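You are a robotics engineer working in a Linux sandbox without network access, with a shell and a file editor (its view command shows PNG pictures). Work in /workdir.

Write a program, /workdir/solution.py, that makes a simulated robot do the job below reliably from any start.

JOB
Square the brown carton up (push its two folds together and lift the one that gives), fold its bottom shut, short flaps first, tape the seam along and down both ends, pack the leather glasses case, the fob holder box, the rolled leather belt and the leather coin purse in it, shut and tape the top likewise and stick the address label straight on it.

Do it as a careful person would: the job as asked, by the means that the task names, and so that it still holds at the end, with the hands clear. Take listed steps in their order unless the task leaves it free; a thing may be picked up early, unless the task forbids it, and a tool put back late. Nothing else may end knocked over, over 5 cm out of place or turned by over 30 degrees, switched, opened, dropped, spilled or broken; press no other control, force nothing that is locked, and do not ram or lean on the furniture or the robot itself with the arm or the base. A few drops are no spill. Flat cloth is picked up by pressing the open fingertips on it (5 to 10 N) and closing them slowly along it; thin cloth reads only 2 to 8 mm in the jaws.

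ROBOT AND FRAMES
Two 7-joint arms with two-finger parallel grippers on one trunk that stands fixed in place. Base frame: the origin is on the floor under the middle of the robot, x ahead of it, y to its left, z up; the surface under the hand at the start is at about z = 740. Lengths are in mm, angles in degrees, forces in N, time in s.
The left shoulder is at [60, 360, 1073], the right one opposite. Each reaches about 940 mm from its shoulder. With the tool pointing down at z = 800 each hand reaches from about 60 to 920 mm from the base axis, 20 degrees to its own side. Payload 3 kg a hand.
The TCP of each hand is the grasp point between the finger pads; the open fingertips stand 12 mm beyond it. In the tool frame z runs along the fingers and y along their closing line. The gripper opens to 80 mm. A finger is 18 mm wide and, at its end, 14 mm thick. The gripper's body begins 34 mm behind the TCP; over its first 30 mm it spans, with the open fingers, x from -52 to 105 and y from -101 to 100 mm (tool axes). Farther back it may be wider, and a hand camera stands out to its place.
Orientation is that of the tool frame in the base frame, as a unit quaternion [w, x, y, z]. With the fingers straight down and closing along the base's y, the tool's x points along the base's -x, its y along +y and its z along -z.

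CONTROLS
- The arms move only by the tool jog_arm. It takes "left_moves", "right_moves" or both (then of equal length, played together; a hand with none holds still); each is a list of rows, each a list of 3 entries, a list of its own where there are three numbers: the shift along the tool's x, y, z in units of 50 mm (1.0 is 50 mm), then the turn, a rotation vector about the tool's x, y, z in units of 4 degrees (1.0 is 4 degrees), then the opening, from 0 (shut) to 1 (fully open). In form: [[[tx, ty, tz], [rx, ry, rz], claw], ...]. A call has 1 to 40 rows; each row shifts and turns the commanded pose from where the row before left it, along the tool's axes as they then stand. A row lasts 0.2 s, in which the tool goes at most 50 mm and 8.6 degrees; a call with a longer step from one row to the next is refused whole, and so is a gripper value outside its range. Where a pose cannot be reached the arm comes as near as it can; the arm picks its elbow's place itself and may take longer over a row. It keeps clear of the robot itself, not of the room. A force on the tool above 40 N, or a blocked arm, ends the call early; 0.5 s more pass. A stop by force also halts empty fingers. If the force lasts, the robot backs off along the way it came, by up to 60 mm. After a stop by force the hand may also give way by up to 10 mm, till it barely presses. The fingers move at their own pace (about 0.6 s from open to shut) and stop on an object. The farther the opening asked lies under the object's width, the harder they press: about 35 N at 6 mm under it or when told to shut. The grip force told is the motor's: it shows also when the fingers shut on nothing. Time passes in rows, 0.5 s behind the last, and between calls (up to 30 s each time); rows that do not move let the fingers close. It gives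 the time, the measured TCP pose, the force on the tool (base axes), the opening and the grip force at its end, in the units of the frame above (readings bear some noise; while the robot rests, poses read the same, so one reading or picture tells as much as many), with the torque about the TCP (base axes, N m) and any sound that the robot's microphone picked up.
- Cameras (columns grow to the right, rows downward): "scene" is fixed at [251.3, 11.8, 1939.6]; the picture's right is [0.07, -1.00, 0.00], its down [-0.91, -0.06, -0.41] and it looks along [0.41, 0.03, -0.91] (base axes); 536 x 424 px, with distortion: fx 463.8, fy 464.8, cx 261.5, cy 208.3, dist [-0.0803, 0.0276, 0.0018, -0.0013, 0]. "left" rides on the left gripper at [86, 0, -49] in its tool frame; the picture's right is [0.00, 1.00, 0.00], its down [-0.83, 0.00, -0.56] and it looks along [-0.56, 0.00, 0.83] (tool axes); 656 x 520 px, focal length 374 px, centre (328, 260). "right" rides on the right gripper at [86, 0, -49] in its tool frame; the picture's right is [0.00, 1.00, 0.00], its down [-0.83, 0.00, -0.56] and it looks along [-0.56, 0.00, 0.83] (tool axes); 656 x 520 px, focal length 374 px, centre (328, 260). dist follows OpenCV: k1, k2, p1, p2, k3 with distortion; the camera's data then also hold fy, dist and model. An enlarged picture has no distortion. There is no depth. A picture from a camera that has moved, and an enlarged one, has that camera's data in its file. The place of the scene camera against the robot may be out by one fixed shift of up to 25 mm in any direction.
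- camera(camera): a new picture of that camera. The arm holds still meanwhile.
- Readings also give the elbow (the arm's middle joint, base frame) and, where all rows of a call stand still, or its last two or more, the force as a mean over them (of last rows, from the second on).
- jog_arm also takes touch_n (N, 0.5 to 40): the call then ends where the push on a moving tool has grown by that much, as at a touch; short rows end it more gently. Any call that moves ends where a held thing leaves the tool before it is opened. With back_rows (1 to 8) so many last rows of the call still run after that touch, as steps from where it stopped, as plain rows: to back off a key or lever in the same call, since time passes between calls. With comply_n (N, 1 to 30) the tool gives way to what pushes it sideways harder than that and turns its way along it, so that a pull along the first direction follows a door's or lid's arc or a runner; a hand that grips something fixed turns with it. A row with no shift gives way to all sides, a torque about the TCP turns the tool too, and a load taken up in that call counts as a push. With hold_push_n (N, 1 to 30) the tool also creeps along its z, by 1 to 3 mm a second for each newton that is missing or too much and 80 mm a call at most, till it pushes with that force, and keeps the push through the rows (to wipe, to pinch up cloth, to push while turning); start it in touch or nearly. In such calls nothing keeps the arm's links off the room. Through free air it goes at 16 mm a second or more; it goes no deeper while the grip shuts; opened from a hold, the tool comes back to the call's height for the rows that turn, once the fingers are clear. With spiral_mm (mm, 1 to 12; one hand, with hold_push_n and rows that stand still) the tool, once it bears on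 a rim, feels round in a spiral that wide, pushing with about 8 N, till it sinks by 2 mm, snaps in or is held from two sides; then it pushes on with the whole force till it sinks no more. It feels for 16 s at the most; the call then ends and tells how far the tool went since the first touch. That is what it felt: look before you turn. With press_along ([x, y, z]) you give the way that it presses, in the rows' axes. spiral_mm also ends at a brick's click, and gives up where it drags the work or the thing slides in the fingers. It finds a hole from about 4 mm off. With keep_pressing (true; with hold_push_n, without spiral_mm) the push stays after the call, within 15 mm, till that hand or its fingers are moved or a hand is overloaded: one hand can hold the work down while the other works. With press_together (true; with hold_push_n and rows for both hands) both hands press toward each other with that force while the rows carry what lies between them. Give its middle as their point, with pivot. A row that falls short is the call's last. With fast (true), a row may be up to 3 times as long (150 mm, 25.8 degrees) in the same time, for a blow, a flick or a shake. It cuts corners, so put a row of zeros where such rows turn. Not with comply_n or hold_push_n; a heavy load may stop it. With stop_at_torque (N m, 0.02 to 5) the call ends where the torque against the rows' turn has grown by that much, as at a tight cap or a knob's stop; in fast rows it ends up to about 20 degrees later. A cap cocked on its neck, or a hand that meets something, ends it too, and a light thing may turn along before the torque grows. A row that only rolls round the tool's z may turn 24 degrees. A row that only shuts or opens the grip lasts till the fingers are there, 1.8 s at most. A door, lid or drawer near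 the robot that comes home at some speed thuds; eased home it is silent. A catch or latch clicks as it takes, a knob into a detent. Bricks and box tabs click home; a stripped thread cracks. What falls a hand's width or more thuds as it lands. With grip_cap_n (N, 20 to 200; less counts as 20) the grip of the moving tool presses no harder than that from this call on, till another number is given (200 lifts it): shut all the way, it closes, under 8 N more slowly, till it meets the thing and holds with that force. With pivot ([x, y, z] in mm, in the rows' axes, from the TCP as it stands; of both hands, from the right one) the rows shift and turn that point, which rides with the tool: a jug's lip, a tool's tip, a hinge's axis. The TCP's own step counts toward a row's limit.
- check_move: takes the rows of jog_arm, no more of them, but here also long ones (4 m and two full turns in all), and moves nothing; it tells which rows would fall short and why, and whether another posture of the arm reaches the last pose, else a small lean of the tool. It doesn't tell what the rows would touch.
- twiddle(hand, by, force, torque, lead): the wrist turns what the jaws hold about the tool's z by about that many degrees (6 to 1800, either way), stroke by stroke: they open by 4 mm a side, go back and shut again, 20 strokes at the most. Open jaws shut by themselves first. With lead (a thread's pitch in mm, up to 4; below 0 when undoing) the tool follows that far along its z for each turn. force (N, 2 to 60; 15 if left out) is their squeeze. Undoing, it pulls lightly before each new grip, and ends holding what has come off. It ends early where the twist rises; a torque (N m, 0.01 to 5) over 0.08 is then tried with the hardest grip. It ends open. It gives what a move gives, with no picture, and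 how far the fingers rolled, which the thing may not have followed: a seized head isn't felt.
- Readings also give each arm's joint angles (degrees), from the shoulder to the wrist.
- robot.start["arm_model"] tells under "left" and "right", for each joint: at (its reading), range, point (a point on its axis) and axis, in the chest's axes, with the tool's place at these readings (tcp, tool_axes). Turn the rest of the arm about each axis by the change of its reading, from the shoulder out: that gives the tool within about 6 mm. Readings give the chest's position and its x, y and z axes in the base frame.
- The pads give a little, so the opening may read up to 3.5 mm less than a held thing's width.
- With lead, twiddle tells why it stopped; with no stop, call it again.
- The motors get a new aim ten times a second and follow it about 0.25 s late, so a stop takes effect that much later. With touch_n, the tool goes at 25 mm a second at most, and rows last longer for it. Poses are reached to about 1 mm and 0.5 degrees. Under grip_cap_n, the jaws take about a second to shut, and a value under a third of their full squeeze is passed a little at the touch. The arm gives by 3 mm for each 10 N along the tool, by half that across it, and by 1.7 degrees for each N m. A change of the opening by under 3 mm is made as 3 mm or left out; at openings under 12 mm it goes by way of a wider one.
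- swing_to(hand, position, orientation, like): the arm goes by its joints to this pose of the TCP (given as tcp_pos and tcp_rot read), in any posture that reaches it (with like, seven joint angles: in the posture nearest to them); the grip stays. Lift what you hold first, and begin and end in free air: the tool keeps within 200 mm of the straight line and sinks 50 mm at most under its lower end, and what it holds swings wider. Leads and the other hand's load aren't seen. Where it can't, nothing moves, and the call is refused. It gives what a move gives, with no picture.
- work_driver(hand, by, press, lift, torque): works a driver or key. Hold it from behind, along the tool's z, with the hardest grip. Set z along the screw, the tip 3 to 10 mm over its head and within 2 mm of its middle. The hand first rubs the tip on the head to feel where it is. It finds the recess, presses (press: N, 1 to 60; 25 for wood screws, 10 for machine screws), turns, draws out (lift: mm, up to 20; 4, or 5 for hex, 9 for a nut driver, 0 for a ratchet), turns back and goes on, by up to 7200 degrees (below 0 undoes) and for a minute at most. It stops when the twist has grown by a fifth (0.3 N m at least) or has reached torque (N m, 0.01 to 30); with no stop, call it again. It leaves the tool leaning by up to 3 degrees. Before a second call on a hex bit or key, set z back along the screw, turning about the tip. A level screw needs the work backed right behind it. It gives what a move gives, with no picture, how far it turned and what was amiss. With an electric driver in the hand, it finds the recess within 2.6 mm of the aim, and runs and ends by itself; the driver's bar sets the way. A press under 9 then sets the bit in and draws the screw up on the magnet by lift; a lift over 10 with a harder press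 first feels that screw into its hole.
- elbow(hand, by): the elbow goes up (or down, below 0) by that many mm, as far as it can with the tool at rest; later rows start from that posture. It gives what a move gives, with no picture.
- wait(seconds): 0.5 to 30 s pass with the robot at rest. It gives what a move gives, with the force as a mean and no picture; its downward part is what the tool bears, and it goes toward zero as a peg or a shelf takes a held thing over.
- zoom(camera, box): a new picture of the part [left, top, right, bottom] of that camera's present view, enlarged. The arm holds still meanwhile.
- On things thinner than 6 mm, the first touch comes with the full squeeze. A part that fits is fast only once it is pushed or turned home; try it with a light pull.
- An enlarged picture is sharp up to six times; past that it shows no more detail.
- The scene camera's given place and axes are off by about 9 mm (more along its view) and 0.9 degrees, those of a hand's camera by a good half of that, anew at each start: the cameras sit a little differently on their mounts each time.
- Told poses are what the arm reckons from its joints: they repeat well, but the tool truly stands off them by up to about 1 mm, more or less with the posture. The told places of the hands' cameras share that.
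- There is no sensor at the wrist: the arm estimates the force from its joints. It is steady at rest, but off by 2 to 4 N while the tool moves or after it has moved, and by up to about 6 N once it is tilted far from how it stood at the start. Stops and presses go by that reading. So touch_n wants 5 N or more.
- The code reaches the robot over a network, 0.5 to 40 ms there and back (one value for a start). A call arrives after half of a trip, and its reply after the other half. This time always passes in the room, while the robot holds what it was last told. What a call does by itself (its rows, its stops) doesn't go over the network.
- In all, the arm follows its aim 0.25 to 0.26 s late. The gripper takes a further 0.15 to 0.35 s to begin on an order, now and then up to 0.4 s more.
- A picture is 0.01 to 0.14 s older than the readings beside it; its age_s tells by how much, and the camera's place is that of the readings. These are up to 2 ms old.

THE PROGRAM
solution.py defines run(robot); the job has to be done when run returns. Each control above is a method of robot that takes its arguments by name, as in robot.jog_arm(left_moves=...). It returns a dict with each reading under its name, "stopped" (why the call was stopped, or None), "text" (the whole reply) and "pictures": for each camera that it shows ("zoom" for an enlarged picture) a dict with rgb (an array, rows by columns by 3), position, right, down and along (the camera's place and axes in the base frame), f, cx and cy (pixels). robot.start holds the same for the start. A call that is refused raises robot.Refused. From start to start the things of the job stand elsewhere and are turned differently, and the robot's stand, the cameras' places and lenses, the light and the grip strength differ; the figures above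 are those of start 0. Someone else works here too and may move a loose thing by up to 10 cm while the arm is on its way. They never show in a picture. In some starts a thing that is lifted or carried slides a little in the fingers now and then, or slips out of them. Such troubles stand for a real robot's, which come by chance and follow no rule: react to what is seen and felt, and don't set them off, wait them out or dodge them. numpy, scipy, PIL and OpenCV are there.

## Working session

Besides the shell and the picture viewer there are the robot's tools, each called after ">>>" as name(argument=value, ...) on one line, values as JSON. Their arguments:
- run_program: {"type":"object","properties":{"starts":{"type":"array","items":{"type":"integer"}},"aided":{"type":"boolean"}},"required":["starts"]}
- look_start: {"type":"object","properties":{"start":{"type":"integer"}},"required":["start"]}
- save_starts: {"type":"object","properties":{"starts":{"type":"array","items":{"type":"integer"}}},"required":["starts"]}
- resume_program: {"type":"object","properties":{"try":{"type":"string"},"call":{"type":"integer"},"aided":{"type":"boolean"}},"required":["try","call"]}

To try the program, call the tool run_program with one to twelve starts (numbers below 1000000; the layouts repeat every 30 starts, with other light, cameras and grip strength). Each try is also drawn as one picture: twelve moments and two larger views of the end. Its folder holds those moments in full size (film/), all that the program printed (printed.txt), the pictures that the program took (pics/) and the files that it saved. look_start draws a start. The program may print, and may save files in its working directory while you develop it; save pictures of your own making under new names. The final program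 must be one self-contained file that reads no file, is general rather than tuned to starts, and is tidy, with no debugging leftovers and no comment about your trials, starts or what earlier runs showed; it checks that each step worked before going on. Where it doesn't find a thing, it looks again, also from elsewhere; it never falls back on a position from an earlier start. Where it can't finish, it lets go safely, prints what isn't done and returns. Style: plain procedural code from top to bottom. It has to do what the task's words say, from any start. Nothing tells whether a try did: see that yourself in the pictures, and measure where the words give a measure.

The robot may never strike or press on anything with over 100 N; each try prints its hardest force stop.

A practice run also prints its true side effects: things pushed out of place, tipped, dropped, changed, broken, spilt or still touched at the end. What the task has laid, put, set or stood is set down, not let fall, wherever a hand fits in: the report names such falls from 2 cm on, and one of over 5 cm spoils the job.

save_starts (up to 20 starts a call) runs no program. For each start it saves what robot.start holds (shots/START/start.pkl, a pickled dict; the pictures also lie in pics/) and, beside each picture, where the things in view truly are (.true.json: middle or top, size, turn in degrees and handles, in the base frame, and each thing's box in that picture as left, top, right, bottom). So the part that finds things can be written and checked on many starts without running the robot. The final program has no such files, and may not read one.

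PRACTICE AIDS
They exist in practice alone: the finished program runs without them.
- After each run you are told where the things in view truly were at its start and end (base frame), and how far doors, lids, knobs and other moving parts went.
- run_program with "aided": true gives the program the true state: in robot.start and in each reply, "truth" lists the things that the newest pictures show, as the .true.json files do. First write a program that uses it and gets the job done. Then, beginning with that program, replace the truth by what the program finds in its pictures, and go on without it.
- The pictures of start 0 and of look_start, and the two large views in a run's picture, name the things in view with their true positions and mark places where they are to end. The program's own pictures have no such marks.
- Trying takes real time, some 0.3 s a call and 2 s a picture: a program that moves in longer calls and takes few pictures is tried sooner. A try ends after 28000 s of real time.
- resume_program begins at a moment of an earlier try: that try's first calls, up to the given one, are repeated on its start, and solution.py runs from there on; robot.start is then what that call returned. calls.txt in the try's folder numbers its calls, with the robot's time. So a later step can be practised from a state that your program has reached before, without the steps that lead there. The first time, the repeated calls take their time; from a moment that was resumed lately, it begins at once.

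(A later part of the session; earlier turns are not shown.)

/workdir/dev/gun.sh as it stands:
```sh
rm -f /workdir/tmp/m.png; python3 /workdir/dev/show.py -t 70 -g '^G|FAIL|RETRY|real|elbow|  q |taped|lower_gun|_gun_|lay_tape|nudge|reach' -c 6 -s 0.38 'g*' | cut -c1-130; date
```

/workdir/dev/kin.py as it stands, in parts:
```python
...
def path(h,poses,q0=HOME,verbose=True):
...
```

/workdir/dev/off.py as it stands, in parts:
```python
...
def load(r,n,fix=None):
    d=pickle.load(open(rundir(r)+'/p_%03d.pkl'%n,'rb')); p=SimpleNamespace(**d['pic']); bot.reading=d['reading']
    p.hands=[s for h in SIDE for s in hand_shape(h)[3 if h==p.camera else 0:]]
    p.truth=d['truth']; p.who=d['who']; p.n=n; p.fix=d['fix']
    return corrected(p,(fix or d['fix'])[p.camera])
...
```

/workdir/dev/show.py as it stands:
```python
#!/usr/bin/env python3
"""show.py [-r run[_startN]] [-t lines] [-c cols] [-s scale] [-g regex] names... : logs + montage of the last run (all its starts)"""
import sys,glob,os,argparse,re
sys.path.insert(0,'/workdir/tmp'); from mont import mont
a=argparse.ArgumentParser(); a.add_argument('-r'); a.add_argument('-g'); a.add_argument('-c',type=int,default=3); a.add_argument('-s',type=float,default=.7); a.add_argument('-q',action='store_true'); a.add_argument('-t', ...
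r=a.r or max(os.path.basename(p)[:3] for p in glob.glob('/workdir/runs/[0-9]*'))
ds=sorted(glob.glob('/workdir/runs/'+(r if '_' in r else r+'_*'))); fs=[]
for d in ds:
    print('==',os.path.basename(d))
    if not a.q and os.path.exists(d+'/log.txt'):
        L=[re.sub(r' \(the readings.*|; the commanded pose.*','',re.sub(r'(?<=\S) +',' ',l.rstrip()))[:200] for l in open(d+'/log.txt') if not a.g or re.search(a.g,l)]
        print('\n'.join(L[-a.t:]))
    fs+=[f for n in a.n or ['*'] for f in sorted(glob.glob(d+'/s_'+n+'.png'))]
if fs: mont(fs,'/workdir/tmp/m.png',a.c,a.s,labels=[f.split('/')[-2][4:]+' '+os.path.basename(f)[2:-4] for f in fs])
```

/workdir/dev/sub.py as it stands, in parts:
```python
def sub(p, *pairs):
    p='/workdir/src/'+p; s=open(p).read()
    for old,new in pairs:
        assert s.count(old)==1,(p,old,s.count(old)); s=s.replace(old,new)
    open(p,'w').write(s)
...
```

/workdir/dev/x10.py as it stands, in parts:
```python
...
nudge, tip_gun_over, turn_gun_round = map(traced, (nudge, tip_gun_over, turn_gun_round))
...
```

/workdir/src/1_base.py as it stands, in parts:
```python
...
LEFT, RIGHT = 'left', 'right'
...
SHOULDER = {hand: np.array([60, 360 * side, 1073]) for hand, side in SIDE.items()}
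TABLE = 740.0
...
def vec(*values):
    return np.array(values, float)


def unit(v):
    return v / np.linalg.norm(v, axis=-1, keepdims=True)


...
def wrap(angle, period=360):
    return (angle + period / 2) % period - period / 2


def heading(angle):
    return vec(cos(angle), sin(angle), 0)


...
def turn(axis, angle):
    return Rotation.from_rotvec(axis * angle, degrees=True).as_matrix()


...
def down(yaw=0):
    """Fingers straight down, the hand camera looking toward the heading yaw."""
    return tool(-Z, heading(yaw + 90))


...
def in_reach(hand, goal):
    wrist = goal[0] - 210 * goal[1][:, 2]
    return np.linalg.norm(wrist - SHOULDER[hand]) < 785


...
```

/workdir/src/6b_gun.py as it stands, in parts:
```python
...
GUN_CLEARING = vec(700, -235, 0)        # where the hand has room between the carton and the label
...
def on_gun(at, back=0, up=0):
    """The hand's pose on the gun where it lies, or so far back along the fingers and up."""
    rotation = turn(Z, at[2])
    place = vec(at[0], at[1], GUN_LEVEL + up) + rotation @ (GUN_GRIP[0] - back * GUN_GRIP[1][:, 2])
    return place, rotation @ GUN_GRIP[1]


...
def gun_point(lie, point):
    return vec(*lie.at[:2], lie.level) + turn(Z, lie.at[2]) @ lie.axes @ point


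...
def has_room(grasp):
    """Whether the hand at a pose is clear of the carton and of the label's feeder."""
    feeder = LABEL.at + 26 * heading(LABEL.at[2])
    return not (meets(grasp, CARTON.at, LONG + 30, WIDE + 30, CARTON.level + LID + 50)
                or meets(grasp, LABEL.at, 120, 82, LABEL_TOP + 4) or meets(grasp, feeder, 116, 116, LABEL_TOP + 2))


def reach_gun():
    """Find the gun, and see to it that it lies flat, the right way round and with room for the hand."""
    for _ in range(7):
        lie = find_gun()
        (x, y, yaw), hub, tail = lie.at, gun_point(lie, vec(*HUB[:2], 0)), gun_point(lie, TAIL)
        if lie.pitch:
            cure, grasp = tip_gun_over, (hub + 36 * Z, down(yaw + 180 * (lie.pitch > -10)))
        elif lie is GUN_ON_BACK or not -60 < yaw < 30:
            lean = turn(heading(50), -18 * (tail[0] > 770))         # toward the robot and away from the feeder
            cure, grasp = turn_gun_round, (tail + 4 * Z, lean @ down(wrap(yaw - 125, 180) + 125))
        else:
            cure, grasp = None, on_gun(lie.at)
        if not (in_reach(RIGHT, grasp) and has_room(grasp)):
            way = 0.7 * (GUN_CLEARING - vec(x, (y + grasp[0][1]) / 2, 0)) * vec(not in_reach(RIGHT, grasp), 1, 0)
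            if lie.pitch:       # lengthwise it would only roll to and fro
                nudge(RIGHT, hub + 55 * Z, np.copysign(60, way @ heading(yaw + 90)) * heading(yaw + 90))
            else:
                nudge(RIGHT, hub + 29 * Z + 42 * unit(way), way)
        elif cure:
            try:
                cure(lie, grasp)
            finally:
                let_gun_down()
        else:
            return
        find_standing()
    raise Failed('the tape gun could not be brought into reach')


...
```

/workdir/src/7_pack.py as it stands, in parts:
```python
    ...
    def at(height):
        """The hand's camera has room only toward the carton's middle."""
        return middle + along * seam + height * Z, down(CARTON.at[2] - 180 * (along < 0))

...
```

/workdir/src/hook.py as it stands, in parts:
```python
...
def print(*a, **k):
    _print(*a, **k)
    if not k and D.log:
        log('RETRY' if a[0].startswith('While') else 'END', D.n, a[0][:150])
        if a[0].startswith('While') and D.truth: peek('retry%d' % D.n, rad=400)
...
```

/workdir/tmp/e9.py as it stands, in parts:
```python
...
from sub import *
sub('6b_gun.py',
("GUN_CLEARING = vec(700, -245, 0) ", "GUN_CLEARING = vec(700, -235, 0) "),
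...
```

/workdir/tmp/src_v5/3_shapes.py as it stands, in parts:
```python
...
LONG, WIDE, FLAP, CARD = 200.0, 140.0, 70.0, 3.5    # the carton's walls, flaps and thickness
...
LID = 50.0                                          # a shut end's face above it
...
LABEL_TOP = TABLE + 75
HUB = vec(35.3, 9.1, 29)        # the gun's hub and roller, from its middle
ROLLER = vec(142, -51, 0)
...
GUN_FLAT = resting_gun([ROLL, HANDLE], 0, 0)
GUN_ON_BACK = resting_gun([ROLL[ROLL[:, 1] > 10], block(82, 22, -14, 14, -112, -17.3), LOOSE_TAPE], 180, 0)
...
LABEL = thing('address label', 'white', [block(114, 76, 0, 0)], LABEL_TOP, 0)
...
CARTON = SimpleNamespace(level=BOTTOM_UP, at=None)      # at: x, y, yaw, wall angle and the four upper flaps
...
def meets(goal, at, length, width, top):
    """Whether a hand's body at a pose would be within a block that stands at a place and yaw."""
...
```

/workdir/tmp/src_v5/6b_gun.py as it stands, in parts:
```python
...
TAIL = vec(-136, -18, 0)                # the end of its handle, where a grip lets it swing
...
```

```bash
cd /workdir && dev/mk.sh dev/x10.py && cat src/8_label.py src/9_job.py
```

```text
# ---------------------------------------------------------------- labelling

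FEEDER_PLACES = 600, 950, -580, -280
LABEL_ASIDE = 28            # from the seam to the label's middle


def at_tab(tip, along, at):
    """The hand's pose at the tab of a label that runs along a direction and was found at a place and yaw.

    The pads slope by 45 degrees. Between them the fingers are skewed, so that a turned feeder
    leaves the arm clear of the wall."""
    return by_tip(tip, tool(along - Z, along + Z) @ turn(Y, -0.4 * at[2]))


def on_label(at, back=0, up=0):
    """The hand's pose on the label's free tab, its pads in a plane through the peel bar."""
    along = heading(at[2])
    return at_tab(vec(*at[:2], LABEL_TOP + 10 + up) - 33 * along - (6 + back) * unit(along - Z), along, at)


def peel_label():
    """Pinch the label's tab and draw the label off its feeder."""
    ready(LEFT)
    ready(RIGHT)
    for yaw in 0, -35, 35:
        go(RIGHT, look_pose(vec(770, -420, LABEL_TOP), yaw, 300), rest=1)
        if see(LABEL, [take(RIGHT)], FEEDER_PLACES):
            break
    else:
        raise Failed('the label was not found')
    swing(RIGHT, on_label(LABEL.at, 100, 90), [50, 60, -60, 110, 125, 35, -5])      # the elbow away from the wall
    for back in 100, 45, 45, 45:
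        aimed = LABEL.at
        go(RIGHT, (*on_label(aimed, back), 0.7), step=25, rest=1)
        if not see(LABEL, [take(RIGHT)], FEEDER_PLACES):
            raise Failed('the label was lost from sight')
        if back == 45 and (abs(LABEL.at - aimed) < 2.5).all():
            break
    if not go(RIGHT, on_label(LABEL.at), step=5, touch_n=8):
        raise Failed('the hand touched the feeder')
    with suppress(Failed):          # the label is still stuck fast, and may jolt the closing fingers
        grip(RIGHT, 0, grip_cap_n=20)
    close_on(RIGHT, LABEL, grip_cap_n=200)
    go(RIGHT, on_label(LABEL.at, 60), step=4)
    go(RIGHT, on_label(LABEL.at, 120, 60), step=15, rest=1)
    if see(LABEL, [take(RIGHT)], around(LABEL.at, 30)):
        bot.held[RIGHT] = None
        raise Failed('the label stayed on its feeder')


def over_label(along, up, aside=0):
    """A point over the label's place on the carton."""
    middle, seam, left = carton_axes()
    return middle + along * seam + (LABEL_ASIDE + aside) * left + (UPRIGHT + LID + up) * Z


def pressing(along, up, aside=0):
    """The left hand's pose with both fingertips over the label's place."""
    left = carton_axes()[2]
    return (*by_tip(over_label(along, up, aside), turn(left, 15) @ tool(-Z, -left), x=9), 0.35)


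def hold_label():
    swing(LEFT, pressing(45, 200, 200), GUN_POSTURE)
    go(LEFT, [pressing(70, 60, 80), pressing(52, 14)], step=25)
    go(LEFT, pressing(48, -7), step=5, rest=1)


def lay_label():
    """Lay the label down from its far end, and hold it there while the fingers leave it.

    Once its glue has taken, it may draw itself out of them."""
    def laying(along, up, claw=0):
        return (*at_tab(over_label(along + 14.5, up - 8.5), carton_axes()[1], LABEL.home), claw)

    ready(LEFT)
    swing(RIGHT, laying(-30, 210), [10, 14, 22, 116, -72, 28, -175])
    go(RIGHT, laying(-10, 120), step=20, rest=2)
    bot.held[RIGHT] = None
    with suppress(Slipped):
        go(RIGHT, [laying(*spot) for spot in ((-10, 97), (-15, 87), (-30, 72), (-42, 52), (-50, 30))], step=4, rest=1)
    hold_label()
    for spot in (-50, 30), (-50, 30), (-70, 30), (-90, 40), (-110, 60):
        with suppress(Slipped):
            go(RIGHT, laying(*spot, 0.3), step=4)
    go(RIGHT, [shifted(RIGHT, 20 * Z - 90 * carton_axes()[2]), (over_label(-80, 170, -280), down(180))])


def stick_label():
    """Lay the label on the carton, unless it lies there already, and press it on all over."""
    if bot.held[RIGHT] is LABEL:
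        lay_label()
    else:
        ready(RIGHT)
        hold_label()
    for along in 23, 0, -23, -46:
        go(LEFT, [pressing(along + 23, 12), pressing(along, 20), pressing(along, -6)], step=8, rest=1)
    go(LEFT, pressing(-46, 60), step=20)
    find_standing()
    if not labelled():
        raise Failed('the label does not lie straight on the carton')


def labelled():
    """Look whether the label lies on the carton's top, along the seam."""
    ready(LEFT)
    ready(RIGHT)
    LABEL.level = UPRIGHT + LID
    for yaw in 0, -50:
        go(LEFT, look_pose(vec(*CARTON.at[:2], LABEL.level), yaw, 260, -10), rest=1)
        if see(LABEL, [take(LEFT)], around(CARTON.at, 70)):
            return abs(LABEL.at[2] - CARTON.at[2]) < 4
    return False


# ---------------------------------------------------------------- the job

TRIES = 8
STEPS = [
    ('look over the table', survey),
    ('open the carton and stand it on end', erect_carton),
    ('square the carton up', square_carton),
    ('fold the bottom shut', shut_end),
    ('tape the bottom', tape_end),
    ('turn the carton over', turn_over),
    ('pack the glasses case', pack, CASE, -7, 0),
    ('pack the fob holder box', pack, FOB_BOX, -45, CASE.height),
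    ('pack the belt', pack, BELT, 38, CASE.height),
    ('pack the coin purse', pack, PURSE, 42, CASE.height + BELT.height),
    ('fold the top shut', shut_end),
    ('tape the top', tape_end),
    ('peel the label', peel_label),
    ('stick the label on', stick_label),
    ('see that the tape gun is back', put_gun_back),
]


def clear_hands():
    """After a mishap, draw the hands back and lay down the item or the gun that they took."""
    if bot.held[RIGHT] is GUN:      # it may hang too low to pass over the carton
        with suppress(Failed):
            back_off(RIGHT, 30 * Z)
            go(RIGHT, shifted(RIGHT, min(0, GUN_STAND[1] - pose(RIGHT)[0][1]) * Y), step=20)
    retreat()
    if holds(LEFT):
        put_item_back(bot.held[LEFT])
    if bot.held[RIGHT] is GUN:
        put_gun_back()
        retreat()
    for hand in SIDE:
        ready(hand)


def persist(name, step, *arguments):
    """Do a step; after a mishap, clear the hands, look at the carton and do it again. Tells whether it is done."""
    for attempt in range(TRIES):
        try:
            if attempt:
                clear_hands()
                if CARTON.at is not None:
                    find_standing()
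            step(*arguments)
            return True
        except Failed as trouble:
            print(f'While trying to {name}: {trouble}')
    return False


def run(robot):
    bot.robot, bot.reading = robot, robot.start
    for hand in SIDE:
        bot.aim[hand], bot.claw[hand], bot.held[hand], bot.fix[hand] = pose(hand), 1, None, np.zeros(6)
    undone = list(STEPS)
    while undone and persist(*undone[0]):
        undone.pop(0)
    with suppress(Failed):
        clear_hands()
    if undone:
        print('Not done: ' + '; '.join(name for name, *_ in undone))
    else:
        print('The carton is packed, taped and labelled.')
```

>>> resume_program(try="115_start19", call=468, aided=true)

```text
start 19: the program ran to its end; ended at 3164 s after 1140 calls; force stops 1, the hardest at 40 N; side effects: none; picture: runs/135_start19/film.png
truly, at the start (base frame, mm): brown carton middle [728.0, 50.0, 742.0], turned -124.0 degrees; leather glasses case middle [834.0, 346.0, 761.0], turned -93.0 degrees; brown carton inside top [693.0, 73.0, 813.0], turned -124.0 degrees; fob holder box middle [739.0, 346.0, 763.0], turned -86.0 degrees; rolled leather belt middle [644.0, 395.0, 760.0], turned 120.0 degrees; leather coin purse middle [647.0, 295.0, 757.0], turned -2.0 degrees; address label middle [797.0, -409.0, 815.0], turned -80.0 degrees; brown carton right bottom flap middle [567.0, -47.0, 744.0], turned to -0.0 degrees (shut 90.0, open 0.0); brown carton back bottom flap middle [580.0, -20.0, 751.0], turned to 0.0 degrees (shut 90.0, open 0.0); brown carton right wall middle [633.0, -92.0, 744.0], turned to 2.0 degrees (shut 90.0, open 0.0); order board middle [739.0, 346.0, 743.0], turned -90.0 degrees; brown carton back wall middle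 [650.0, -67.0, 751.0], turned to 178.0 degrees (shut 90.0, open 0.0)
truly, at the end (base frame, mm): brown carton middle [541.0, 1.0, 790.0], turned 0.0 degrees; leather glasses case middle [547.0, -72.0, 762.0], turned -175.0 degrees; fob holder box middle [509.0, -73.0, 794.0], turned -175.0 degrees; leather coin purse middle [598.0, -63.0, 816.0], turned 7.0 degrees; address label middle [797.0, -409.0, 815.0], turned -80.0 degrees; brown carton front top flap middle [541.0, -24.0, 864.0], turned to 43.5 degrees (shut 90.0, open 0.0); brown carton back top flap middle [548.0, -118.0, 864.0], turned to 43.3 degrees (shut 90.0, open 0.0); brown carton left top flap middle [479.0, -70.0, 835.0], turned to 88.4 degrees (shut 90.0, open 0.0); brown carton right top flap middle [611.0, -72.0, 835.0], turned to 88.4 degrees (shut 90.0, open 0.0); brown carton back wall middle [549.0, -143.0, 790.0], turned to 92.7 degrees (shut 90.0, open 0.0); brown carton left wall middle [443.0, -72.0, 790.0], turned to 87.3 degrees (shut 90.0, open 0.0); brown carton right wall middle [647.0, -70.0, 790.0], turned to 87.3 degrees (shut 90.0, open 0.0); brown carton back bottom flap middle [548.0, -107.0, 742.0], turned to 90.0 degrees (shut 90.0, open 0.0); brown carton right bottom flap middle [611.0, -72.0, 745.0], turned to 89.7 degrees (shut 90.0, open 0.0); red tape gun middle [727.0, -225.0, 769.0], turned 163.0 degrees; label feeder middle [823.0, -405.0, 777.0], turned -80.0 degrees
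truly, parts that move: brown carton right bottom flap turns from 90 (shut) to 0 (open) degrees: -0 at the start, -0 to 117.7 on the way, 89.7 at the end; brown carton back bottom flap turns from 90 (shut) to 0 (open) degrees: 0 at the start, -6.1 to 90.3 on the way, 90 at the end; brown carton right wall turns from 90 (shut) to 0 (open) degrees: 2 at the start, 2 to 135 on the way, 87.3 at the end; brown carton back wall turns from 90 (shut) to 0 (open) degrees: 178 at the start, 45 to 178 on the way, 92.7 at the end; brown carton left bottom flap turns from 90 (shut) to 0 (open) degrees: 0 at the start, 0 to 117 on the way, 89.7 at the end; brown carton front bottom flap turns from 90 (shut) to 0 (open) degrees: 0 at the start, -5.5 to 90.3 on the way, 90 at the end; brown carton left wall turns from 90 (shut) to 0 (open) degrees: 2 at the start, 2 to 135 on the way, 87.3 at the end; brown carton left top flap turns from 90 (shut) to 0 (open) degrees: 0 at the start, -0.1 to 107.5 on the way, 88.4 at the end
While trying to recover: stopped in row 12 (right hand): the force on the tool passed its limit at 40 N (the readings are from after the stop); the commanded pose is now the measured one
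While trying to tape the top: the tape gun could not be brought into reach
While trying to tape the top: the tape gun could not be brought into reach
While trying to tape the top: the tape gun could not be brought into reach
While trying to tape the top: the tape gun could not be brought into reach
While trying to tape the top: the tape gun could not be brought into reach
While trying to tape the top: the tape gun could not be brought into reach
While trying to tape the top: the tape gun could not be brought into reach
While trying to tape the top: the tape gun could not be brought into reach
```

```bash
cd /workdir && bash dev/gun.sh | grep -v -E 'lay_tape' | head -70
```

```text
== 135_start19
G -> nudge 532
G 549 [1] [ 723.1 -223.7 162.9] [0.5 1. 0.3 0.2 0.3] true [726.0, -223.0, 769.0] 163.0 180
G -> nudge 549
G 566 [1] [ 723.5 -224. 163.1] [0.5 1. 0.3 0.3 0.3] true [726.0, -223.0, 769.0] 163.0 180
G -> nudge 566
G 583 [1] [ 723.3 -223.6 163. ] [0.5 1. 0.3 0.3 0.3] true [726.0, -223.0, 769.0] 163.0 180
G -> nudge 583
RETRY 592 While trying to tape the top: the tape gun could not be brought into reach
G 610 [1] [ 723.1 -223.5 163. ] [0.5 1. 0.3 0.3 0.3] true [726.0, -223.0, 769.0] 163.0 180
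G -> nudge 610
G 627 [1] [ 723.9 -224.4 163.1] [0.5 1. 0.3 0.3 0.3] true [726.0, -223.0, 769.0] 163.0 180
G -> nudge 627
G 644 [1] [ 723.1 -223.6 163.1] [0.5 1. 0.3 0.3 0.3] true [726.0, -223.0, 769.0] 163.0 180
G -> nudge 644
G 661 [1] [ 723. -224.2 163.1] [0.5 1. 0.3 0.3 0.3] true [726.0, -223.0, 769.0] 163.0 180
G -> nudge 661
G 678 [1] [ 723.6 -223.9 163.2] [0.5 1. 0.3 0.3 0.3] true [726.0, -223.0, 769.0] 163.0 180
G -> nudge 678
G 695 [1] [ 723.7 -223.6 162.8] [0.5 1. 0.3 0.3 0.3] true [726.0, -223.0, 769.0] 163.0 180
G -> nudge 695
G 712 [1] [ 723.1 -224.2 163. ] [0.5 1. 0.3 0.3 0.3] true [726.0, -223.0, 769.0] 163.0 180
G -> nudge 712
RETRY 721 While trying to tape the top: the tape gun could not be brought into reach
G 739 [1] [ 722.7 -223.7 163. ] [0.5 1. 0.3 0.3 0.3] true [726.0, -223.0, 769.0] 163.0 180
G -> nudge 739
G 756 [1] [ 722.7 -224. 163.1] [0.5 1. 0.3 0.3 0.3] true [726.0, -223.0, 769.0] 163.0 180
G -> nudge 756
G 773 [1] [ 723. -224. 163.2] [0.5 1. 0.3 0.3 0.3] true [726.0, -223.0, 769.0] 163.0 180
G -> nudge 773
G 790 [1] [ 723.1 -224. 163.2] [0.5 1. 0.3 0.3 0.3] true [726.0, -223.0, 769.0] 163.0 180
G -> nudge 790
G 807 [1] [ 723.3 -223.8 163.1] [0.5 1. 0.3 0.3 0.3] true [726.0, -223.0, 769.0] 163.0 180
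G -> nudge 807
G 824 [1] [ 723.3 -224.2 163.2] [0.5 1. 0.3 0.3 0.3] true [726.0, -223.0, 769.0] 163.0 180
G -> nudge 824
G 841 [1] [ 722.3 -223. 163. ] [0.5 1. 0.3 0.3 0.3] true [726.0, -223.0, 769.0] 163.0 180
G -> nudge 841
RETRY 850 While trying to tape the top: the tape gun could not be brought into reach
G 868 [1] [ 723.2 -223.6 163.1] [0.5 1. 0.3 0.3 0.3] true [726.0, -223.0, 769.0] 163.0 180
G -> nudge 868
G 885 [1] [ 723.2 -224. 163.2] [0.5 1. 0.3 0.3 0.3] true [726.0, -223.0, 769.0] 163.0 180
G -> nudge 885
G 902 [1] [ 723.6 -223.8 163. ] [0.5 1. 0.3 0.3 0.3] true [726.0, -223.0, 769.0] 163.0 180
G -> nudge 902
G 919 [1] [ 722.6 -224.4 163.3] [0.5 1. 0.3 0.3 0.3] true [726.0, -223.0, 769.0] 163.0 180
G -> nudge 919
G 936 [1] [ 723.4 -224.4 163.1] [0.5 1. 0.3 0.2 0.3] true [726.0, -223.0, 769.0] 163.0 180
G -> nudge 936
G 953 [1] [ 723.9 -224.3 162.9] [0.5 1. 0.3 0.3 0.3] true [726.0, -223.0, 769.0] 163.0 180
G -> nudge 953
G 970 [1] [ 723.6 -224. 163.1] [0.5 1. 0.3 0.3 0.3] true [726.0, -224.0, 769.0] 163.0 180
G -> nudge 970
RETRY 979 While trying to tape the top: the tape gun could not be brought into reach
G 997 [1] [ 724.2 -225.8 163.4] [0.5 1. 0.3 0.2 0.3] true [728.0, -225.0, 767.0] 163.0 176
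G -> nudge 997
G 1014 [1] [ 724.1 -225.8 162.7] [0.5 1. 0.3 0.2 0.3] true [727.0, -225.0, 769.0] 163.0 180
G -> nudge 1014
G 1031 [1] [ 724. -226.4 162.9] [0.5 1. 0.3 0.2 0.3] true [727.0, -225.0, 769.0] 163.0 180
G -> nudge 1031
G 1048 [1] [ 723.8 -225.5 162.8] [0.5 1. 0.3 0.3 0.3] true [727.0, -225.0, 769.0] 163.0 180
G -> nudge 1048
G 1065 [1] [ 724.3 -225.8 162.9] [0.5 1. 0.3 0.3 0.3] true [727.0, -225.0, 769.0] 163.0 180
G -> nudge 1065
G 1082 [1] [ 724.2 -226.3 162.8] [0.5 1. 0.3 0.2 0.3] true [727.0, -225.0, 769.0] 163.0 180
G -> nudge 1082
G 1099 [1] [ 723.8 -225.6 162.8] [0.5 1. 0.3 0.2 0.3] true [727.0, -225.0, 769.0] 163.0 180
G -> nudge 1099
RETRY 1108 While trying to tape the top: the tape gun could not be brought into reach
FAILED the label does not lie straight on the carton
```

```bash
cd /workdir && cat src/1_base.py | sed -n 1,310p
```

```text
"""Erects a flat carton, packs it, tapes it shut and labels it.

Lengths are in mm and angles in degrees, all in the base frame. A pose is a pair
(position, rotation matrix); a waypoint may add the gripper's opening as a third entry.
"""
from contextlib import suppress
from itertools import combinations, cycle
from types import SimpleNamespace

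import cv2
import numpy as np
from scipy.optimize import least_squares, minimize
from scipy.spatial.transform import Rotation

LEFT, RIGHT = 'left', 'right'
SIDE = {LEFT: 1, RIGHT: -1}
X, Y, Z = np.eye(3)
SHOULDER = {hand: np.array([60, 360 * side, 1073]) for hand, side in SIDE.items()}
TABLE = 740.0
CLEAR = 1060.0              # hands at this height pass over everything
REACH = 745.0               # from a shoulder, at that height
TIP = 12.0                  # fingertips beyond the TCP

bot = SimpleNamespace(robot=None, reading=None, aim={}, claw={}, held={}, fix={}, green={}, heard='')


class Failed(Exception):
    """A step did not work."""


class Slipped(Failed):
    """A held thing has left the fingers."""


# ---------------------------------------------------------------- geometry

def vec(*values):
    return np.array(values, float)


def unit(v):
    return v / np.linalg.norm(v, axis=-1, keepdims=True)


def sin(angle):
    return np.sin(np.radians(angle))


def cos(angle):
    return np.cos(np.radians(angle))


def wrap(angle, period=360):
    return (angle + period / 2) % period - period / 2


def heading(angle):
    return vec(cos(angle), sin(angle), 0)


def bearing(v):
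    return np.degrees(np.arctan2(v[1], v[0]))


def turn(axis, angle):
    return Rotation.from_rotvec(axis * angle, degrees=True).as_matrix()


def turn_between(a, b):
    """Rotation vector from orientation a to b, in a's axes."""
    return Rotation.from_matrix(a.T @ b).as_rotvec(degrees=True)


def tool(along, closing):
    """Orientation with the fingers pointing along one way and closing along another."""
    z = unit(along)
    y = unit(closing - z * (closing @ z))
    return np.column_stack([np.cross(y, z), y, z])


def down(yaw=0):
    """Fingers straight down, the hand camera looking toward the heading yaw."""
    return tool(-Z, heading(yaw + 90))


def by_tip(point, rotation, x=0, y=0):
    """Pose that brings the point (x, y) of the fingertips' plane to a place."""
    return point - rotation @ vec(x, y, TIP), rotation


# ---------------------------------------------------------------- motion

def command(name, **arguments):
    try:
        reply = getattr(bot.robot, name)(**arguments)
    except bot.robot.Refused as refusal:
        raise Failed(f'{name} was refused: {refusal}')
    if 'left_tcp_pos' in reply:
        bot.reading = reply
    bot.heard += ''.join(line for line in reply['text'].splitlines() if 'heard' in line)
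    return reply


def pose(hand):
    w, x, y, z = bot.reading[hand + '_tcp_rot']
    return vec(*bot.reading[hand + '_tcp_pos']), Rotation.from_quat([x, y, z, w]).as_matrix()


def opening(hand):
    return bot.reading[hand + '_opening']


def lag(hand):
    """How far something holds a hand off its aim; the arm gives by a millimetre for 2 to 3 N."""
    return pose(hand)[0] - bot.aim[hand][0]


def plan_rows(paths, step, sweep):
    """Rows that take each hand through its waypoints in step, and where each hand ends."""
    now = {hand: (*bot.aim[hand], bot.claw[hand]) for hand in paths}
    rows = {hand: [] for hand in paths}
    for k in range(max(map(len, paths.values()))):
        legs = {}
        for hand, path in paths.items():
            place, rotation, claw = now[hand]
            goal = path[min(k, len(path) - 1)]
            now[hand] = goal[0], goal[1], goal[2] if len(goal) > 2 else claw
            legs[hand] = goal[0] - place, rotation, turn_between(rotation, goal[1])
        count = int(np.ceil(max(max(np.linalg.norm(way) / step, np.linalg.norm(spin) / sweep, 0.5)
                                for way, _, spin in legs.values())))
        for hand, (way, rotation, spin) in legs.items():
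            for i in range(count):
                axes = rotation @ turn(spin, i / count)
                rows[hand].append([list(axes.T @ way / count / 50), list(spin / count / 4),
                                   float(now[hand][2])])
    return rows, now


def move(left=None, right=None, step=45, sweep=8, rest=0, **options):
    """Take the hands through a waypoint, or a list of them, at step mm and sweep degrees a row.

    Gives False where a touch that was asked for (touch_n) ended the way early."""
    paths = {hand: path if isinstance(path, list) else [path]
             for hand, path in ((LEFT, left), (RIGHT, right)) if path is not None}
    rows, ends = plan_rows(paths, step, sweep)
    for hand in paths:
        rows[hand] += [[[0, 0, 0], [0, 0, 0], float(ends[hand][2])]] * rest
        bot.claw[hand] = ends[hand][2]
    for first in range(0, max(map(len, rows.values())), 40):
        reply = command('jog_arm', **{hand + '_moves': rows[hand][first:first + 40] for hand in paths}, **options)
        if reply['stopped'] or 'out of reach' in reply['text']:
            for hand in paths:
                bot.aim[hand] = pose(hand)
            reason = reply['stopped'] or 'a pose was out of reach'
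            if 'as much as was asked' in reason:
                return False
            raise (Slipped if 'left the tool' in reason else Failed)(reason)
    for hand in paths:
        bot.aim[hand] = ends[hand][:2]
    return True


def in_step(moments):
    """Each hand's list of waypoints from a series of moments that name both hands."""
    moments = list(moments)
    return {hand: [moment[hand] for moment in moments] for hand in moments[0]}


def go(hand, path, **pace):
    return move(**{hand: path}, **pace)


def hears(sound, hand, path, **pace):
    """Move a hand, and tell whether a sound came with it."""
    bot.heard = ''
    go(hand, path, **pace)
    return sound in bot.heard


def shifted(hand, way):
    return bot.aim[hand][0] + way, bot.aim[hand][1]


def back_off(hand, way):
    """Leave a touch, and take up the hand's aim from where it then rests."""
    go(hand, shifted(hand, way), step=15, rest=1)
    bot.aim[hand] = pose(hand)


def grip(hand, claw, **options):
    go(hand, (*bot.aim[hand], claw), rest=2, **options)


def holds(hand):
    """Whether a hand still has the thing that it took."""
    item = bot.held[hand]
    return item is not None and bot.claw[hand] == 0 and 0.5 * item.width - 1 < opening(hand) < item.width + 8


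def close_on(hand, item, **options):
    """Shut a hand on a thing, and feel that it is between the fingers."""
    grip(hand, 0, **options)
    bot.held[hand] = item
    if not holds(hand):
        bot.held[hand] = None
        grip(hand, 1)
        raise Failed(f'the {item.name} was missed')
    if item.home is None:
        item.home = item.at


def pinches_card(hand):
    return 1 < opening(hand) < 8


def swings(hand, goal, joints):
    """Go through free air to a pose, in the posture nearest to some joint angles. Tells whether a way was found."""
    x, y, z, w = Rotation.from_matrix(goal[1]).as_quat().tolist()
    try:
        reply = command('swing_to', hand=hand, position=goal[0].tolist(), orientation=[w, x, y, z],
                        like=[float(angle) for angle in joints])
    except Failed:
        return False
    bot.aim[hand] = pose(hand) if reply['stopped'] else goal[:2]
    if reply['stopped']:
        raise Failed(reply['stopped'])
    return True


def ready(hand, yaw=0):
    """Swing a hand to its own side, fingers down, in the plain elbow-up posture."""
    side = SIDE[hand]
    goal, joints = (vec(480, side * 420, 1050), down(yaw)), [0, -10, 0, 135, 0, 55, side * yaw]
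    for shift in 0 * Z, 50 * Z, 80 * X:
        if swings(hand, goal, joints):
            return
        place, rotation = bot.aim[hand]
        with suppress(Failed):
            go(hand, (place + shift, tool(-Z, np.cross(-Z, rotation[:, 0]) + rotation[:, 1])))
    raise Failed('the arm found no way back to its side')


def swing(hand, goal, joints):
    """Swing a hand to a pose, if need be by way of its own side."""
    for yaw in 0, SIDE[hand] * joints[6], None:
        if swings(hand, goal, joints):
            return
        if yaw is not None:
            ready(hand, yaw)
    raise Failed('the arm found no way to a pose')


def turn_to(hand, goal):
    """Take a hand to a pose with the fingers about down, turning it the way that its wrist allows."""
    (place, rotation), side = bot.aim[hand], SIDE[hand]
    yaws = [wrap(bearing(-axes[:, 0]) + side * 80) - side * 80 for axes in (rotation, goal[1])]
    go(hand, [((place + goal[0]) / 2, down(np.mean(yaws))), goal], rest=1)


def in_reach(hand, goal):
    wrist = goal[0] - 210 * goal[1][:, 2]
    return np.linalg.norm(wrist - SHOULDER[hand]) < 785


def nudge(hand, top, way):
    """Press the shut fingertips on the top of a thing and draw it along.

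    The hand leans toward its own side, or toward the robot where the thing is far."""
    side, way = SIDE[hand], vec(*way[:2], 0)
    rotation, edge = turn(X, -14 * side) @ down(-90 * side), 9
    if not in_reach(hand, (top + 130 * Z, rotation)):
        rotation, edge = turn(Z, bearing(top - SHOULDER[hand])) @ turn(Y, -15) @ down(180), -9

    def tip(place, height):
        return (*by_tip(place + height * Z, rotation, x=edge), 0)

    turn_to(hand, tip(top + 50 * unit(SHOULDER[hand] - top), 110))
    go(hand, tip(top, 30), step=25)
    go(hand, tip(top, -4), step=3, touch_n=15)
    go(hand, [tip(top + way, -4), tip(top + 1.2 * way, 130)], step=10)


def way_out(hand, height=CLEAR):
    """Waypoints up to a height and over to the hand's own side, where it opens unless it holds something."""
    (x, y, z), rotation = bot.aim[hand]
    z, side = max(z, height), SIDE[hand]
    x = min(x, SHOULDER[hand][0] + np.sqrt(max(REACH ** 2 - (y - SHOULDER[hand][1]) ** 2, 400 ** 2)))
    return [(vec(x, y, z), rotation), (vec(min(x, 660), side * max(side * y, 240), z), rotation, 1 - holds(hand))]


def withdraw():
    move(way_out(LEFT), way_out(RIGHT))


def retreat():
    """Let go of any flap, and draw the hands out of the work one by one, wherever they are in it."""
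    for hand in filter(pinches_card, SIDE):
        grip(hand, 0.3)
    for hand in SIDE:
        place, rotation = bot.aim[hand]
        with suppress(Failed):
            if place[2] < 1100:
                back_off(hand, 40 * (Z if holds(hand) else -rotation[:, 2]))
        with suppress(Failed):
            go(hand, way_out(hand, CLEAR + 90 * holds(hand)), step=30)
```

```bash
cd /workdir && grep -n -A32 'def nudge' src/*.py | cut -d- -f3- | head -80; grep -n -A14 'def meets' src/*.py | cut -d- -f3-; grep -E '^G|nudge' runs/135_start19/printed.txt | head -20
```

```text
src/1_base.py:265:def nudge(hand, top, way):
    """Press the shut fingertips on the top of a thing and draw it along.

    The hand leans toward its own side, or toward the robot where the thing is far."""
    side, way = SIDE[hand], vec(*way[:2], 0)
    rotation, edge = turn(X, -14 * side) @ down(-90 * side), 9
    if not in_reach(hand, (top + 130 * Z, rotation)):
        rotation, edge = turn(Z, bearing(top - SHOULDER[hand])) @ turn(Y, -15) @ down(180), -9

    def tip(place, height):
        return (*by_tip(place + height * Z, rotation, x=edge), 0)

    turn_to(hand, tip(top + 50 * unit(SHOULDER[hand] - top), 110))
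    go(hand, tip(top, 30), step=25)
    go(hand, tip(top, -4), step=3, touch_n=15)
    go(hand, [tip(top + way, -4), tip(top + 1.2 * way, 130)], step=10)


def way_out(hand, height=CLEAR):
    """Waypoints up to a height and over to the hand's own side, where it opens unless it holds something."""
    (x, y, z), rotation = bot.aim[hand]
    z, side = max(z, height), SIDE[hand]
    x = min(x, SHOULDER[hand][0] + np.sqrt(max(REACH ** 2 - (y - SHOULDER[hand][1]) ** 2, 400 ** 2)))
    return [(vec(x, y, z), rotation), (vec(min(x, 660), side * max(side * y, 240), z), rotation, 1 - holds(hand))]


def withdraw():
    move(way_out(LEFT), way_out(RIGHT))


def retreat():
    """Let go of any flap, and draw the hands out of the work one by one, wherever they are in it."""
    for hand in filter(pinches_card, SIDE):
src/3_shapes.py:116:def meets(goal, at, length, width, top):
    """Whether a hand's body at a pose would be within a block that stands at a place and yaw."""
    body = [(x, y, z) for x in (-21, 21) for y in range(-100, 101, 20) for z in (-34, -50, -100)]
    body += [(x, 0, z) for x in (-52, 105) for z in (-46, -100)] + [(-50, 0, -180)]
    points = (goal[0] + body @ goal[1].T - vec(*at[:2], 0)) @ turn(Z, at[2])
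    return (abs(points) < (length / 2, width / 2, top)).all(1).any()
```

```bash
cd /workdir && grep -n -E 'GUN_ON_BACK|GUN_FLAT|^HUB|^ROLLER|GUN_LEVEL =|LABEL_TOP =' src/3_shapes.py src/4_vision.py | cut -c1-200; grep -n -E '^G|nudge' runs/135_start19/printed.txt | head -12; ls runs/135_start19 | head -30
```

```text
src/3_shapes.py:63:LABEL_TOP = TABLE + 75
src/3_shapes.py:64:HUB = vec(35.3, 9.1, 29)        # the gun's hub and roller, from its middle
src/3_shapes.py:65:ROLLER = vec(142, -51, 0)
src/3_shapes.py:66:GUN_LEVEL = TABLE + 29
src/3_shapes.py:87:GUN_FLAT = resting_gun([ROLL, HANDLE], 0, 0)
src/3_shapes.py:88:GUN_ON_BACK = resting_gun([ROLL[ROLL[:, 1] > 10], block(82, 22, -14, 14, -112, -17.3), LOOSE_TAPE], 180, 0)
calls.txt
film
film.png
log.txt
p_004.pkl
p_008.pkl
p_010.pkl
p_012.pkl
p_016.pkl
p_029.pkl
p_031.pkl
p_033.pkl
p_041.pkl
p_042.pkl
p_046.pkl
p_048.pkl
p_050.pkl
p_065.pkl
p_066.pkl
p_074.pkl
p_075.pkl
p_085.pkl
p_086.pkl
p_090.pkl
p_092.pkl
p_094.pkl
p_1005.pkl
p_1006.pkl
p_1010.pkl
p_1012.pkl
```

```bash
cd /workdir && cat > tmp/chk.py <<'E'
import subprocess
src=''.join(open(f).read() for f in sorted(__import__('glob').glob('src/[0-9]*.py')))
exec(src)
LABEL.at=vec(797,-409,-80)
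CARTON.at=vec(545,-72,0); CARTON.level=TABLE+100
lie=GUN_ON_BACK; lie.at=vec(723,-224,163)
x,y,yaw=lie.at
hub,tail=gun_point(lie,vec(*HUB[:2],0)),gun_point(lie,TAIL)
print(hub,tail)
for l in (0,-10,-18,-25):
    lean=turn(heading(50),l)
    g=(tail+4*Z,lean@down(wrap(yaw-125,180)+125))
    feeder=LABEL.at+26*heading(LABEL.at[2])
    print(l,np.linalg.norm(g[0]-210*g[1][:,2]-SHOULDER[RIGHT]),meets(g,CARTON.at,LONG+30,WIDE+30,CARTON.level+LID+50),meets(g,LABEL.at,120,82,LABEL_TOP+4),meets(g,feeder,116,116,LABEL_TOP+2))
E
python3 tmp/chk.py
```

```text
[ 691.90302463 -204.97690554  767.        ] [ 847.79475613 -280.97603745  767.        ]
0 797.075507362213 False True True
-10 772.6237245921319 False True True
-18 754.8544764274613 False True False
-25 741.020216834507 False True False
```

```bash
cd /workdir && cat dev/sub.py && cp -r src tmp/src_v6 && cat > tmp/ed.py <<'E'
import sys; sys.path.insert(0,'dev')
from sub import sub
sub('6b_gun.py',
('''    """Whether the hand at a pose is clear of the carton and of the label's feeder."""
    feeder = LABEL.at + 26 * heading(LABEL.at[2])
    return not (meets(grasp, CARTON.at, LONG + 30, WIDE + 30, CARTON.level + LID + 50)
                or meets(grasp, LABEL.at, 120, 82, LABEL_TOP + 4) or meets(grasp, feeder, 116, 116, LABEL_TOP + 2))
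''','''    """Whether the hand reaches a pose, and is clear there of the carton and of the label's feeder."""
    blocks = ((CARTON.at, LONG + 30, WIDE + 30, CARTON.level + LID + 50), (LABEL.at, 120, 82, LABEL_TOP + 4),
              (LABEL.at + 26 * heading(LABEL.at[2]), 116, 116, LABEL_TOP + 2))
    return in_reach(RIGHT, grasp) and not any(meets(grasp, *block) for block in blocks)


def on_tail(lie):
    """The hand's pose on the end of the handle. Where it has to, it leans toward the robot or to one side."""
    place, upright = gun_point(lie, TAIL) + 4 * Z, down(wrap(lie.at[2] - 125, 180) + 125)
    grasps = [(place, turn(Y, -back) @ turn(X, aside) @ upright) for aside in (0, -20, 20) for back in (0, 17)]
    return next(filter(has_room, grasps), grasps[1])
'''),
('''        (x, y, yaw), hub, tail = lie.at, gun_point(lie, vec(*HUB[:2], 0)), gun_point(lie, TAIL)
''','''        (x, y, yaw), hub = lie.at, gun_point(lie, vec(*HUB[:2], 0))
'''),
('''            lean = turn(heading(50), -18 * (tail[0] > 770))         # toward the robot and away from the feeder
            cure, grasp = turn_gun_round, (tail + 4 * Z, lean @ down(wrap(yaw - 125, 180) + 125))
''','''            cure, grasp = turn_gun_round, on_tail(lie)
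'''),
('''        if not (in_reach(RIGHT, grasp) and has_room(grasp)):
''','''        if not has_room(grasp):
'''),
('''                nudge(RIGHT, hub + 29 * Z + 42 * unit(way), way)
''','''                nudge(RIGHT, hub + 29 * Z + 42 * unit(way), max(np.linalg.norm(way), 25) * unit(way))
'''))
E
python3 tmp/ed.py; grep -n "^def block\|[^_a-z]block(" src/[0-9]*.py | head -5
cat > tmp/chk.py <<'E'
import glob, json, collections
exec(''.join(open(f).read() for f in sorted(glob.glob('src/[0-9]*.py'))))
labels=[]
for s in range(30):
    for f in glob.glob(f'shots/{s}/pics/*scene.true.json'):
        d=json.load(open(f)); d=d if isinstance(d,list) else d.get('things',d)
        for t in d:
            if t['name']=='address label':
                c=t.get('centre') or t.get('middle'); labels.append(vec(c[0],c[1],t.get('yaw',t.get('turn'))))
print(len(labels), np.min(labels,0), np.max(labels,0))
E
python3 tmp/chk.py; grep -n "LABEL\b.*=" src/3_shapes.py
```

```text
def sub(p, *pairs):
    p='/workdir/src/'+p; s=open(p).read()
    for old,new in pairs:
        assert s.count(old)==1,(p,old,s.count(old)); s=s.replace(old,new)
    open(p,'w').write(s)
def cut(p,a,b):
    s=open('/workdir/src/'+p).read(); return s[s.index(a):s.index(b)]
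src/3_shapes.py:11:def block(length, width, low, high, x=0, y=0):
src/3_shapes.py:59:    return [np.vstack([block(2 * x, 2 * y, height / 2 - z, height / 2 + z) for x, y, z in halves])]
src/3_shapes.py:84:HANDLE = np.vstack([block(130, 22.3, -9, 9, -87.3, -17.3), block(124, 14.3, -14, 14, -87.3, -17.3)])
src/3_shapes.py:86:LOOSE_TAPE = np.vstack([drum(13, -25, 25, *ROLLER[:2]), block(1, 1, -25, 25, 70, 52)])
src/3_shapes.py:88:GUN_ON_BACK = resting_gun([ROLL[ROLL[:, 1] > 10], block(82, 22, -14, 14, -112, -17.3), LOOSE_TAPE], 180, 0)
30 [ 732. -457. -120.] [ 809. -390.  -55.]
92:LABEL = thing('address label', 'white', [block(114, 76, 0, 0)], LABEL_TOP, 0)
```

```bash
cd /workdir && sed -i 's/any(meets(grasp, \*block) for block in blocks)/any(meets(grasp, *box) for box in boxes)/; s/    blocks = ((CARTON.at, LONG + 30/    boxes = ((CARTON.at, LONG + 30/; s/^              (LABEL.at + 26 \* heading(LABEL.at\[2\]), 116/             (LABEL.at + 26 * heading(LABEL.at[2]), 116/' src/6b_gun.py && cat >> tmp/chk.py <<'E'
rng=np.random.default_rng(0)
CARTON.at=vec(545,-72,0); CARTON.level=TABLE+100
res=collections.Counter(); bad=[]
for i in range(1500):
    LABEL.at=labels[i%30]; lie=(GUN_FLAT,GUN_ON_BACK)[i%2]
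    CARTON.at=[vec(545,-72,0),vec(648,-35,0)][(i//2)%2]
    lie.at=vec(rng.uniform(680,830),rng.uniform(-300,-190),rng.uniform(-180,180)); a0=lie.at.copy()
    t=gun_point(lie,TAIL); r=gun_point(lie,ROLLER)
    inside=lambda p,at,l,w:(abs((p-vec(*at[:2],0))@turn(Z,at[2]))[:2]<(l/2,w/2)).all()
    if any(inside(p,CARTON.at,230,170) or inside(p,LABEL.at+26*heading(LABEL.at[2]),130,130) for p in (t,r)): continue
    for k in range(7):
        x,y,yaw=lie.at
        grasp=on_tail(lie) if lie is GUN_ON_BACK or not -60<yaw<30 else on_gun(lie.at)
        if has_room(grasp): break
        way=0.7*(GUN_CLEARING-vec(x,(y+grasp[0][1])/2,0))*vec(not in_reach(RIGHT,grasp),1,0)
        way=max(np.linalg.norm(way),25)*unit(way)
        lie.at=lie.at+way*0.8+vec(0,0,rng.normal()*6); lie.at[2]=wrap(lie.at[2])
    else: k='fail'; bad.append((i%2,a0.round(),lie.at.round(),gun_point(lie,TAIL).round(),CARTON.at[0]))
    res[k]+=1
print(res)
for b in bad[:25]: print(b)
LABEL.at=vec(797,-409,-80); CARTON.at=vec(545,-72,0); GUN_ON_BACK.at=vec(723,-224,163); g=on_tail(GUN_ON_BACK); print(has_room(g), g[1][:,2])
E
python3 tmp/chk.py
```

```text
30 [ 732. -457. -120.] [ 809. -390.  -55.]
Counter({0: 555, 1: 304, 2: 142, 3: 73, 'fail': 30, 4: 20, 5: 11, 6: 7})
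(0, array([ 813., -213.,   20.]), array([ 813., -233.,    9.]), array([ 681., -273.,  767.]), np.float64(545.0))
(1, array([ 703., -275.,  -17.]), array([ 703., -255.,  -17.]), array([ 578., -198.,  767.]), np.float64(545.0))
(0, array([ 682., -288., -122.]), array([ 682., -308., -107.]), array([ 705., -172.,  767.]), np.float64(545.0))
(0, array([ 795., -216.,   18.]), array([ 795., -236.,   23.]), array([ 676., -305.,  767.]), np.float64(648.0))
(1, array([ 735., -206.,  -11.]), array([ 735., -275.,  -26.]), array([ 621., -198.,  767.]), np.float64(545.0))
(0, array([ 764., -294.,   18.]), array([ 764., -213.,   -0.]), array([ 628., -231.,  767.]), np.float64(545.0))
(0, array([ 750., -193.,   26.]), array([ 750., -213.,   19.]), array([ 627., -274.,  767.]), np.float64(545.0))
(1, array([ 729., -269.,   -5.]), array([ 729., -249.,  -11.]), array([ 598., -206.,  767.]), np.float64(545.0))
(1, array([ 724., -254.,  -49.]), array([ 724., -276.,  -55.]), array([ 661., -154.,  767.]), np.float64(648.0))
(0, array([ 713., -220., -115.]), array([ 713., -306.,  -95.]), array([ 706., -169.,  767.]), np.float64(545.0))
(0, array([ 688., -214.,  -99.]), array([ 688., -306., -103.]), array([ 701., -170.,  767.]), np.float64(545.0))
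(1, array([ 715., -222.,  -11.]), array([ 715., -282.,  -16.]), array([ 589., -227.,  767.]), np.float64(545.0))
(1, array([ 734., -257.,  -33.]), array([ 734., -277.,  -35.]), array([ 632., -186.,  767.]), np.float64(545.0))
(0, array([ 732., -221.,  -35.]), array([ 732., -241.,  -47.]), array([ 626., -154.,  767.]), np.float64(545.0))
(0, array([ 729., -235.,  130.]), array([ 729., -209.,  137.]), array([ 841., -288.,  767.]), np.float64(545.0))
(1, array([ 702., -249.,  -12.]), array([ 702., -269.,  -34.]), array([ 600., -178.,  767.]), np.float64(545.0))
(0, array([ 778., -258.,   13.]), array([ 778., -238.,   19.]), array([ 656., -300.,  767.]), np.float64(648.0))
(1, array([ 745., -237.,  -19.]), array([ 745., -257.,   -4.]), array([ 611., -228.,  767.]), np.float64(545.0))
(1, array([ 692., -211.,  -94.]), array([ 692., -304., -108.]), array([ 751., -181.,  767.]), np.float64(545.0))
(1, array([ 751., -242.,  -18.]), array([ 751., -262.,  -24.]), array([ 634., -190.,  767.]), np.float64(545.0))
(0, array([ 740., -240.,  -35.]), array([ 740., -220.,  -35.]), array([ 619., -155.,  767.]), np.float64(648.0))
(1, array([ 733., -272.,  -25.]), array([ 733., -252.,   -1.]), array([ 597., -233.,  767.]), np.float64(545.0))
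(1, array([ 735., -256.,  -27.]), array([ 735., -276.,  -25.]), array([ 620., -202.,  767.]), np.float64(545.0))
(1, array([ 688., -300.,  -28.]), array([ 688., -280.,  -40.]), array([ 595., -179.,  767.]), np.float64(545.0))
(0, array([ 696., -213., -115.]), array([ 696., -302., -116.]), array([ 740., -172.,  767.]), np.float64(545.0))
False [ 0.2923717   0.         -0.95630476]
```

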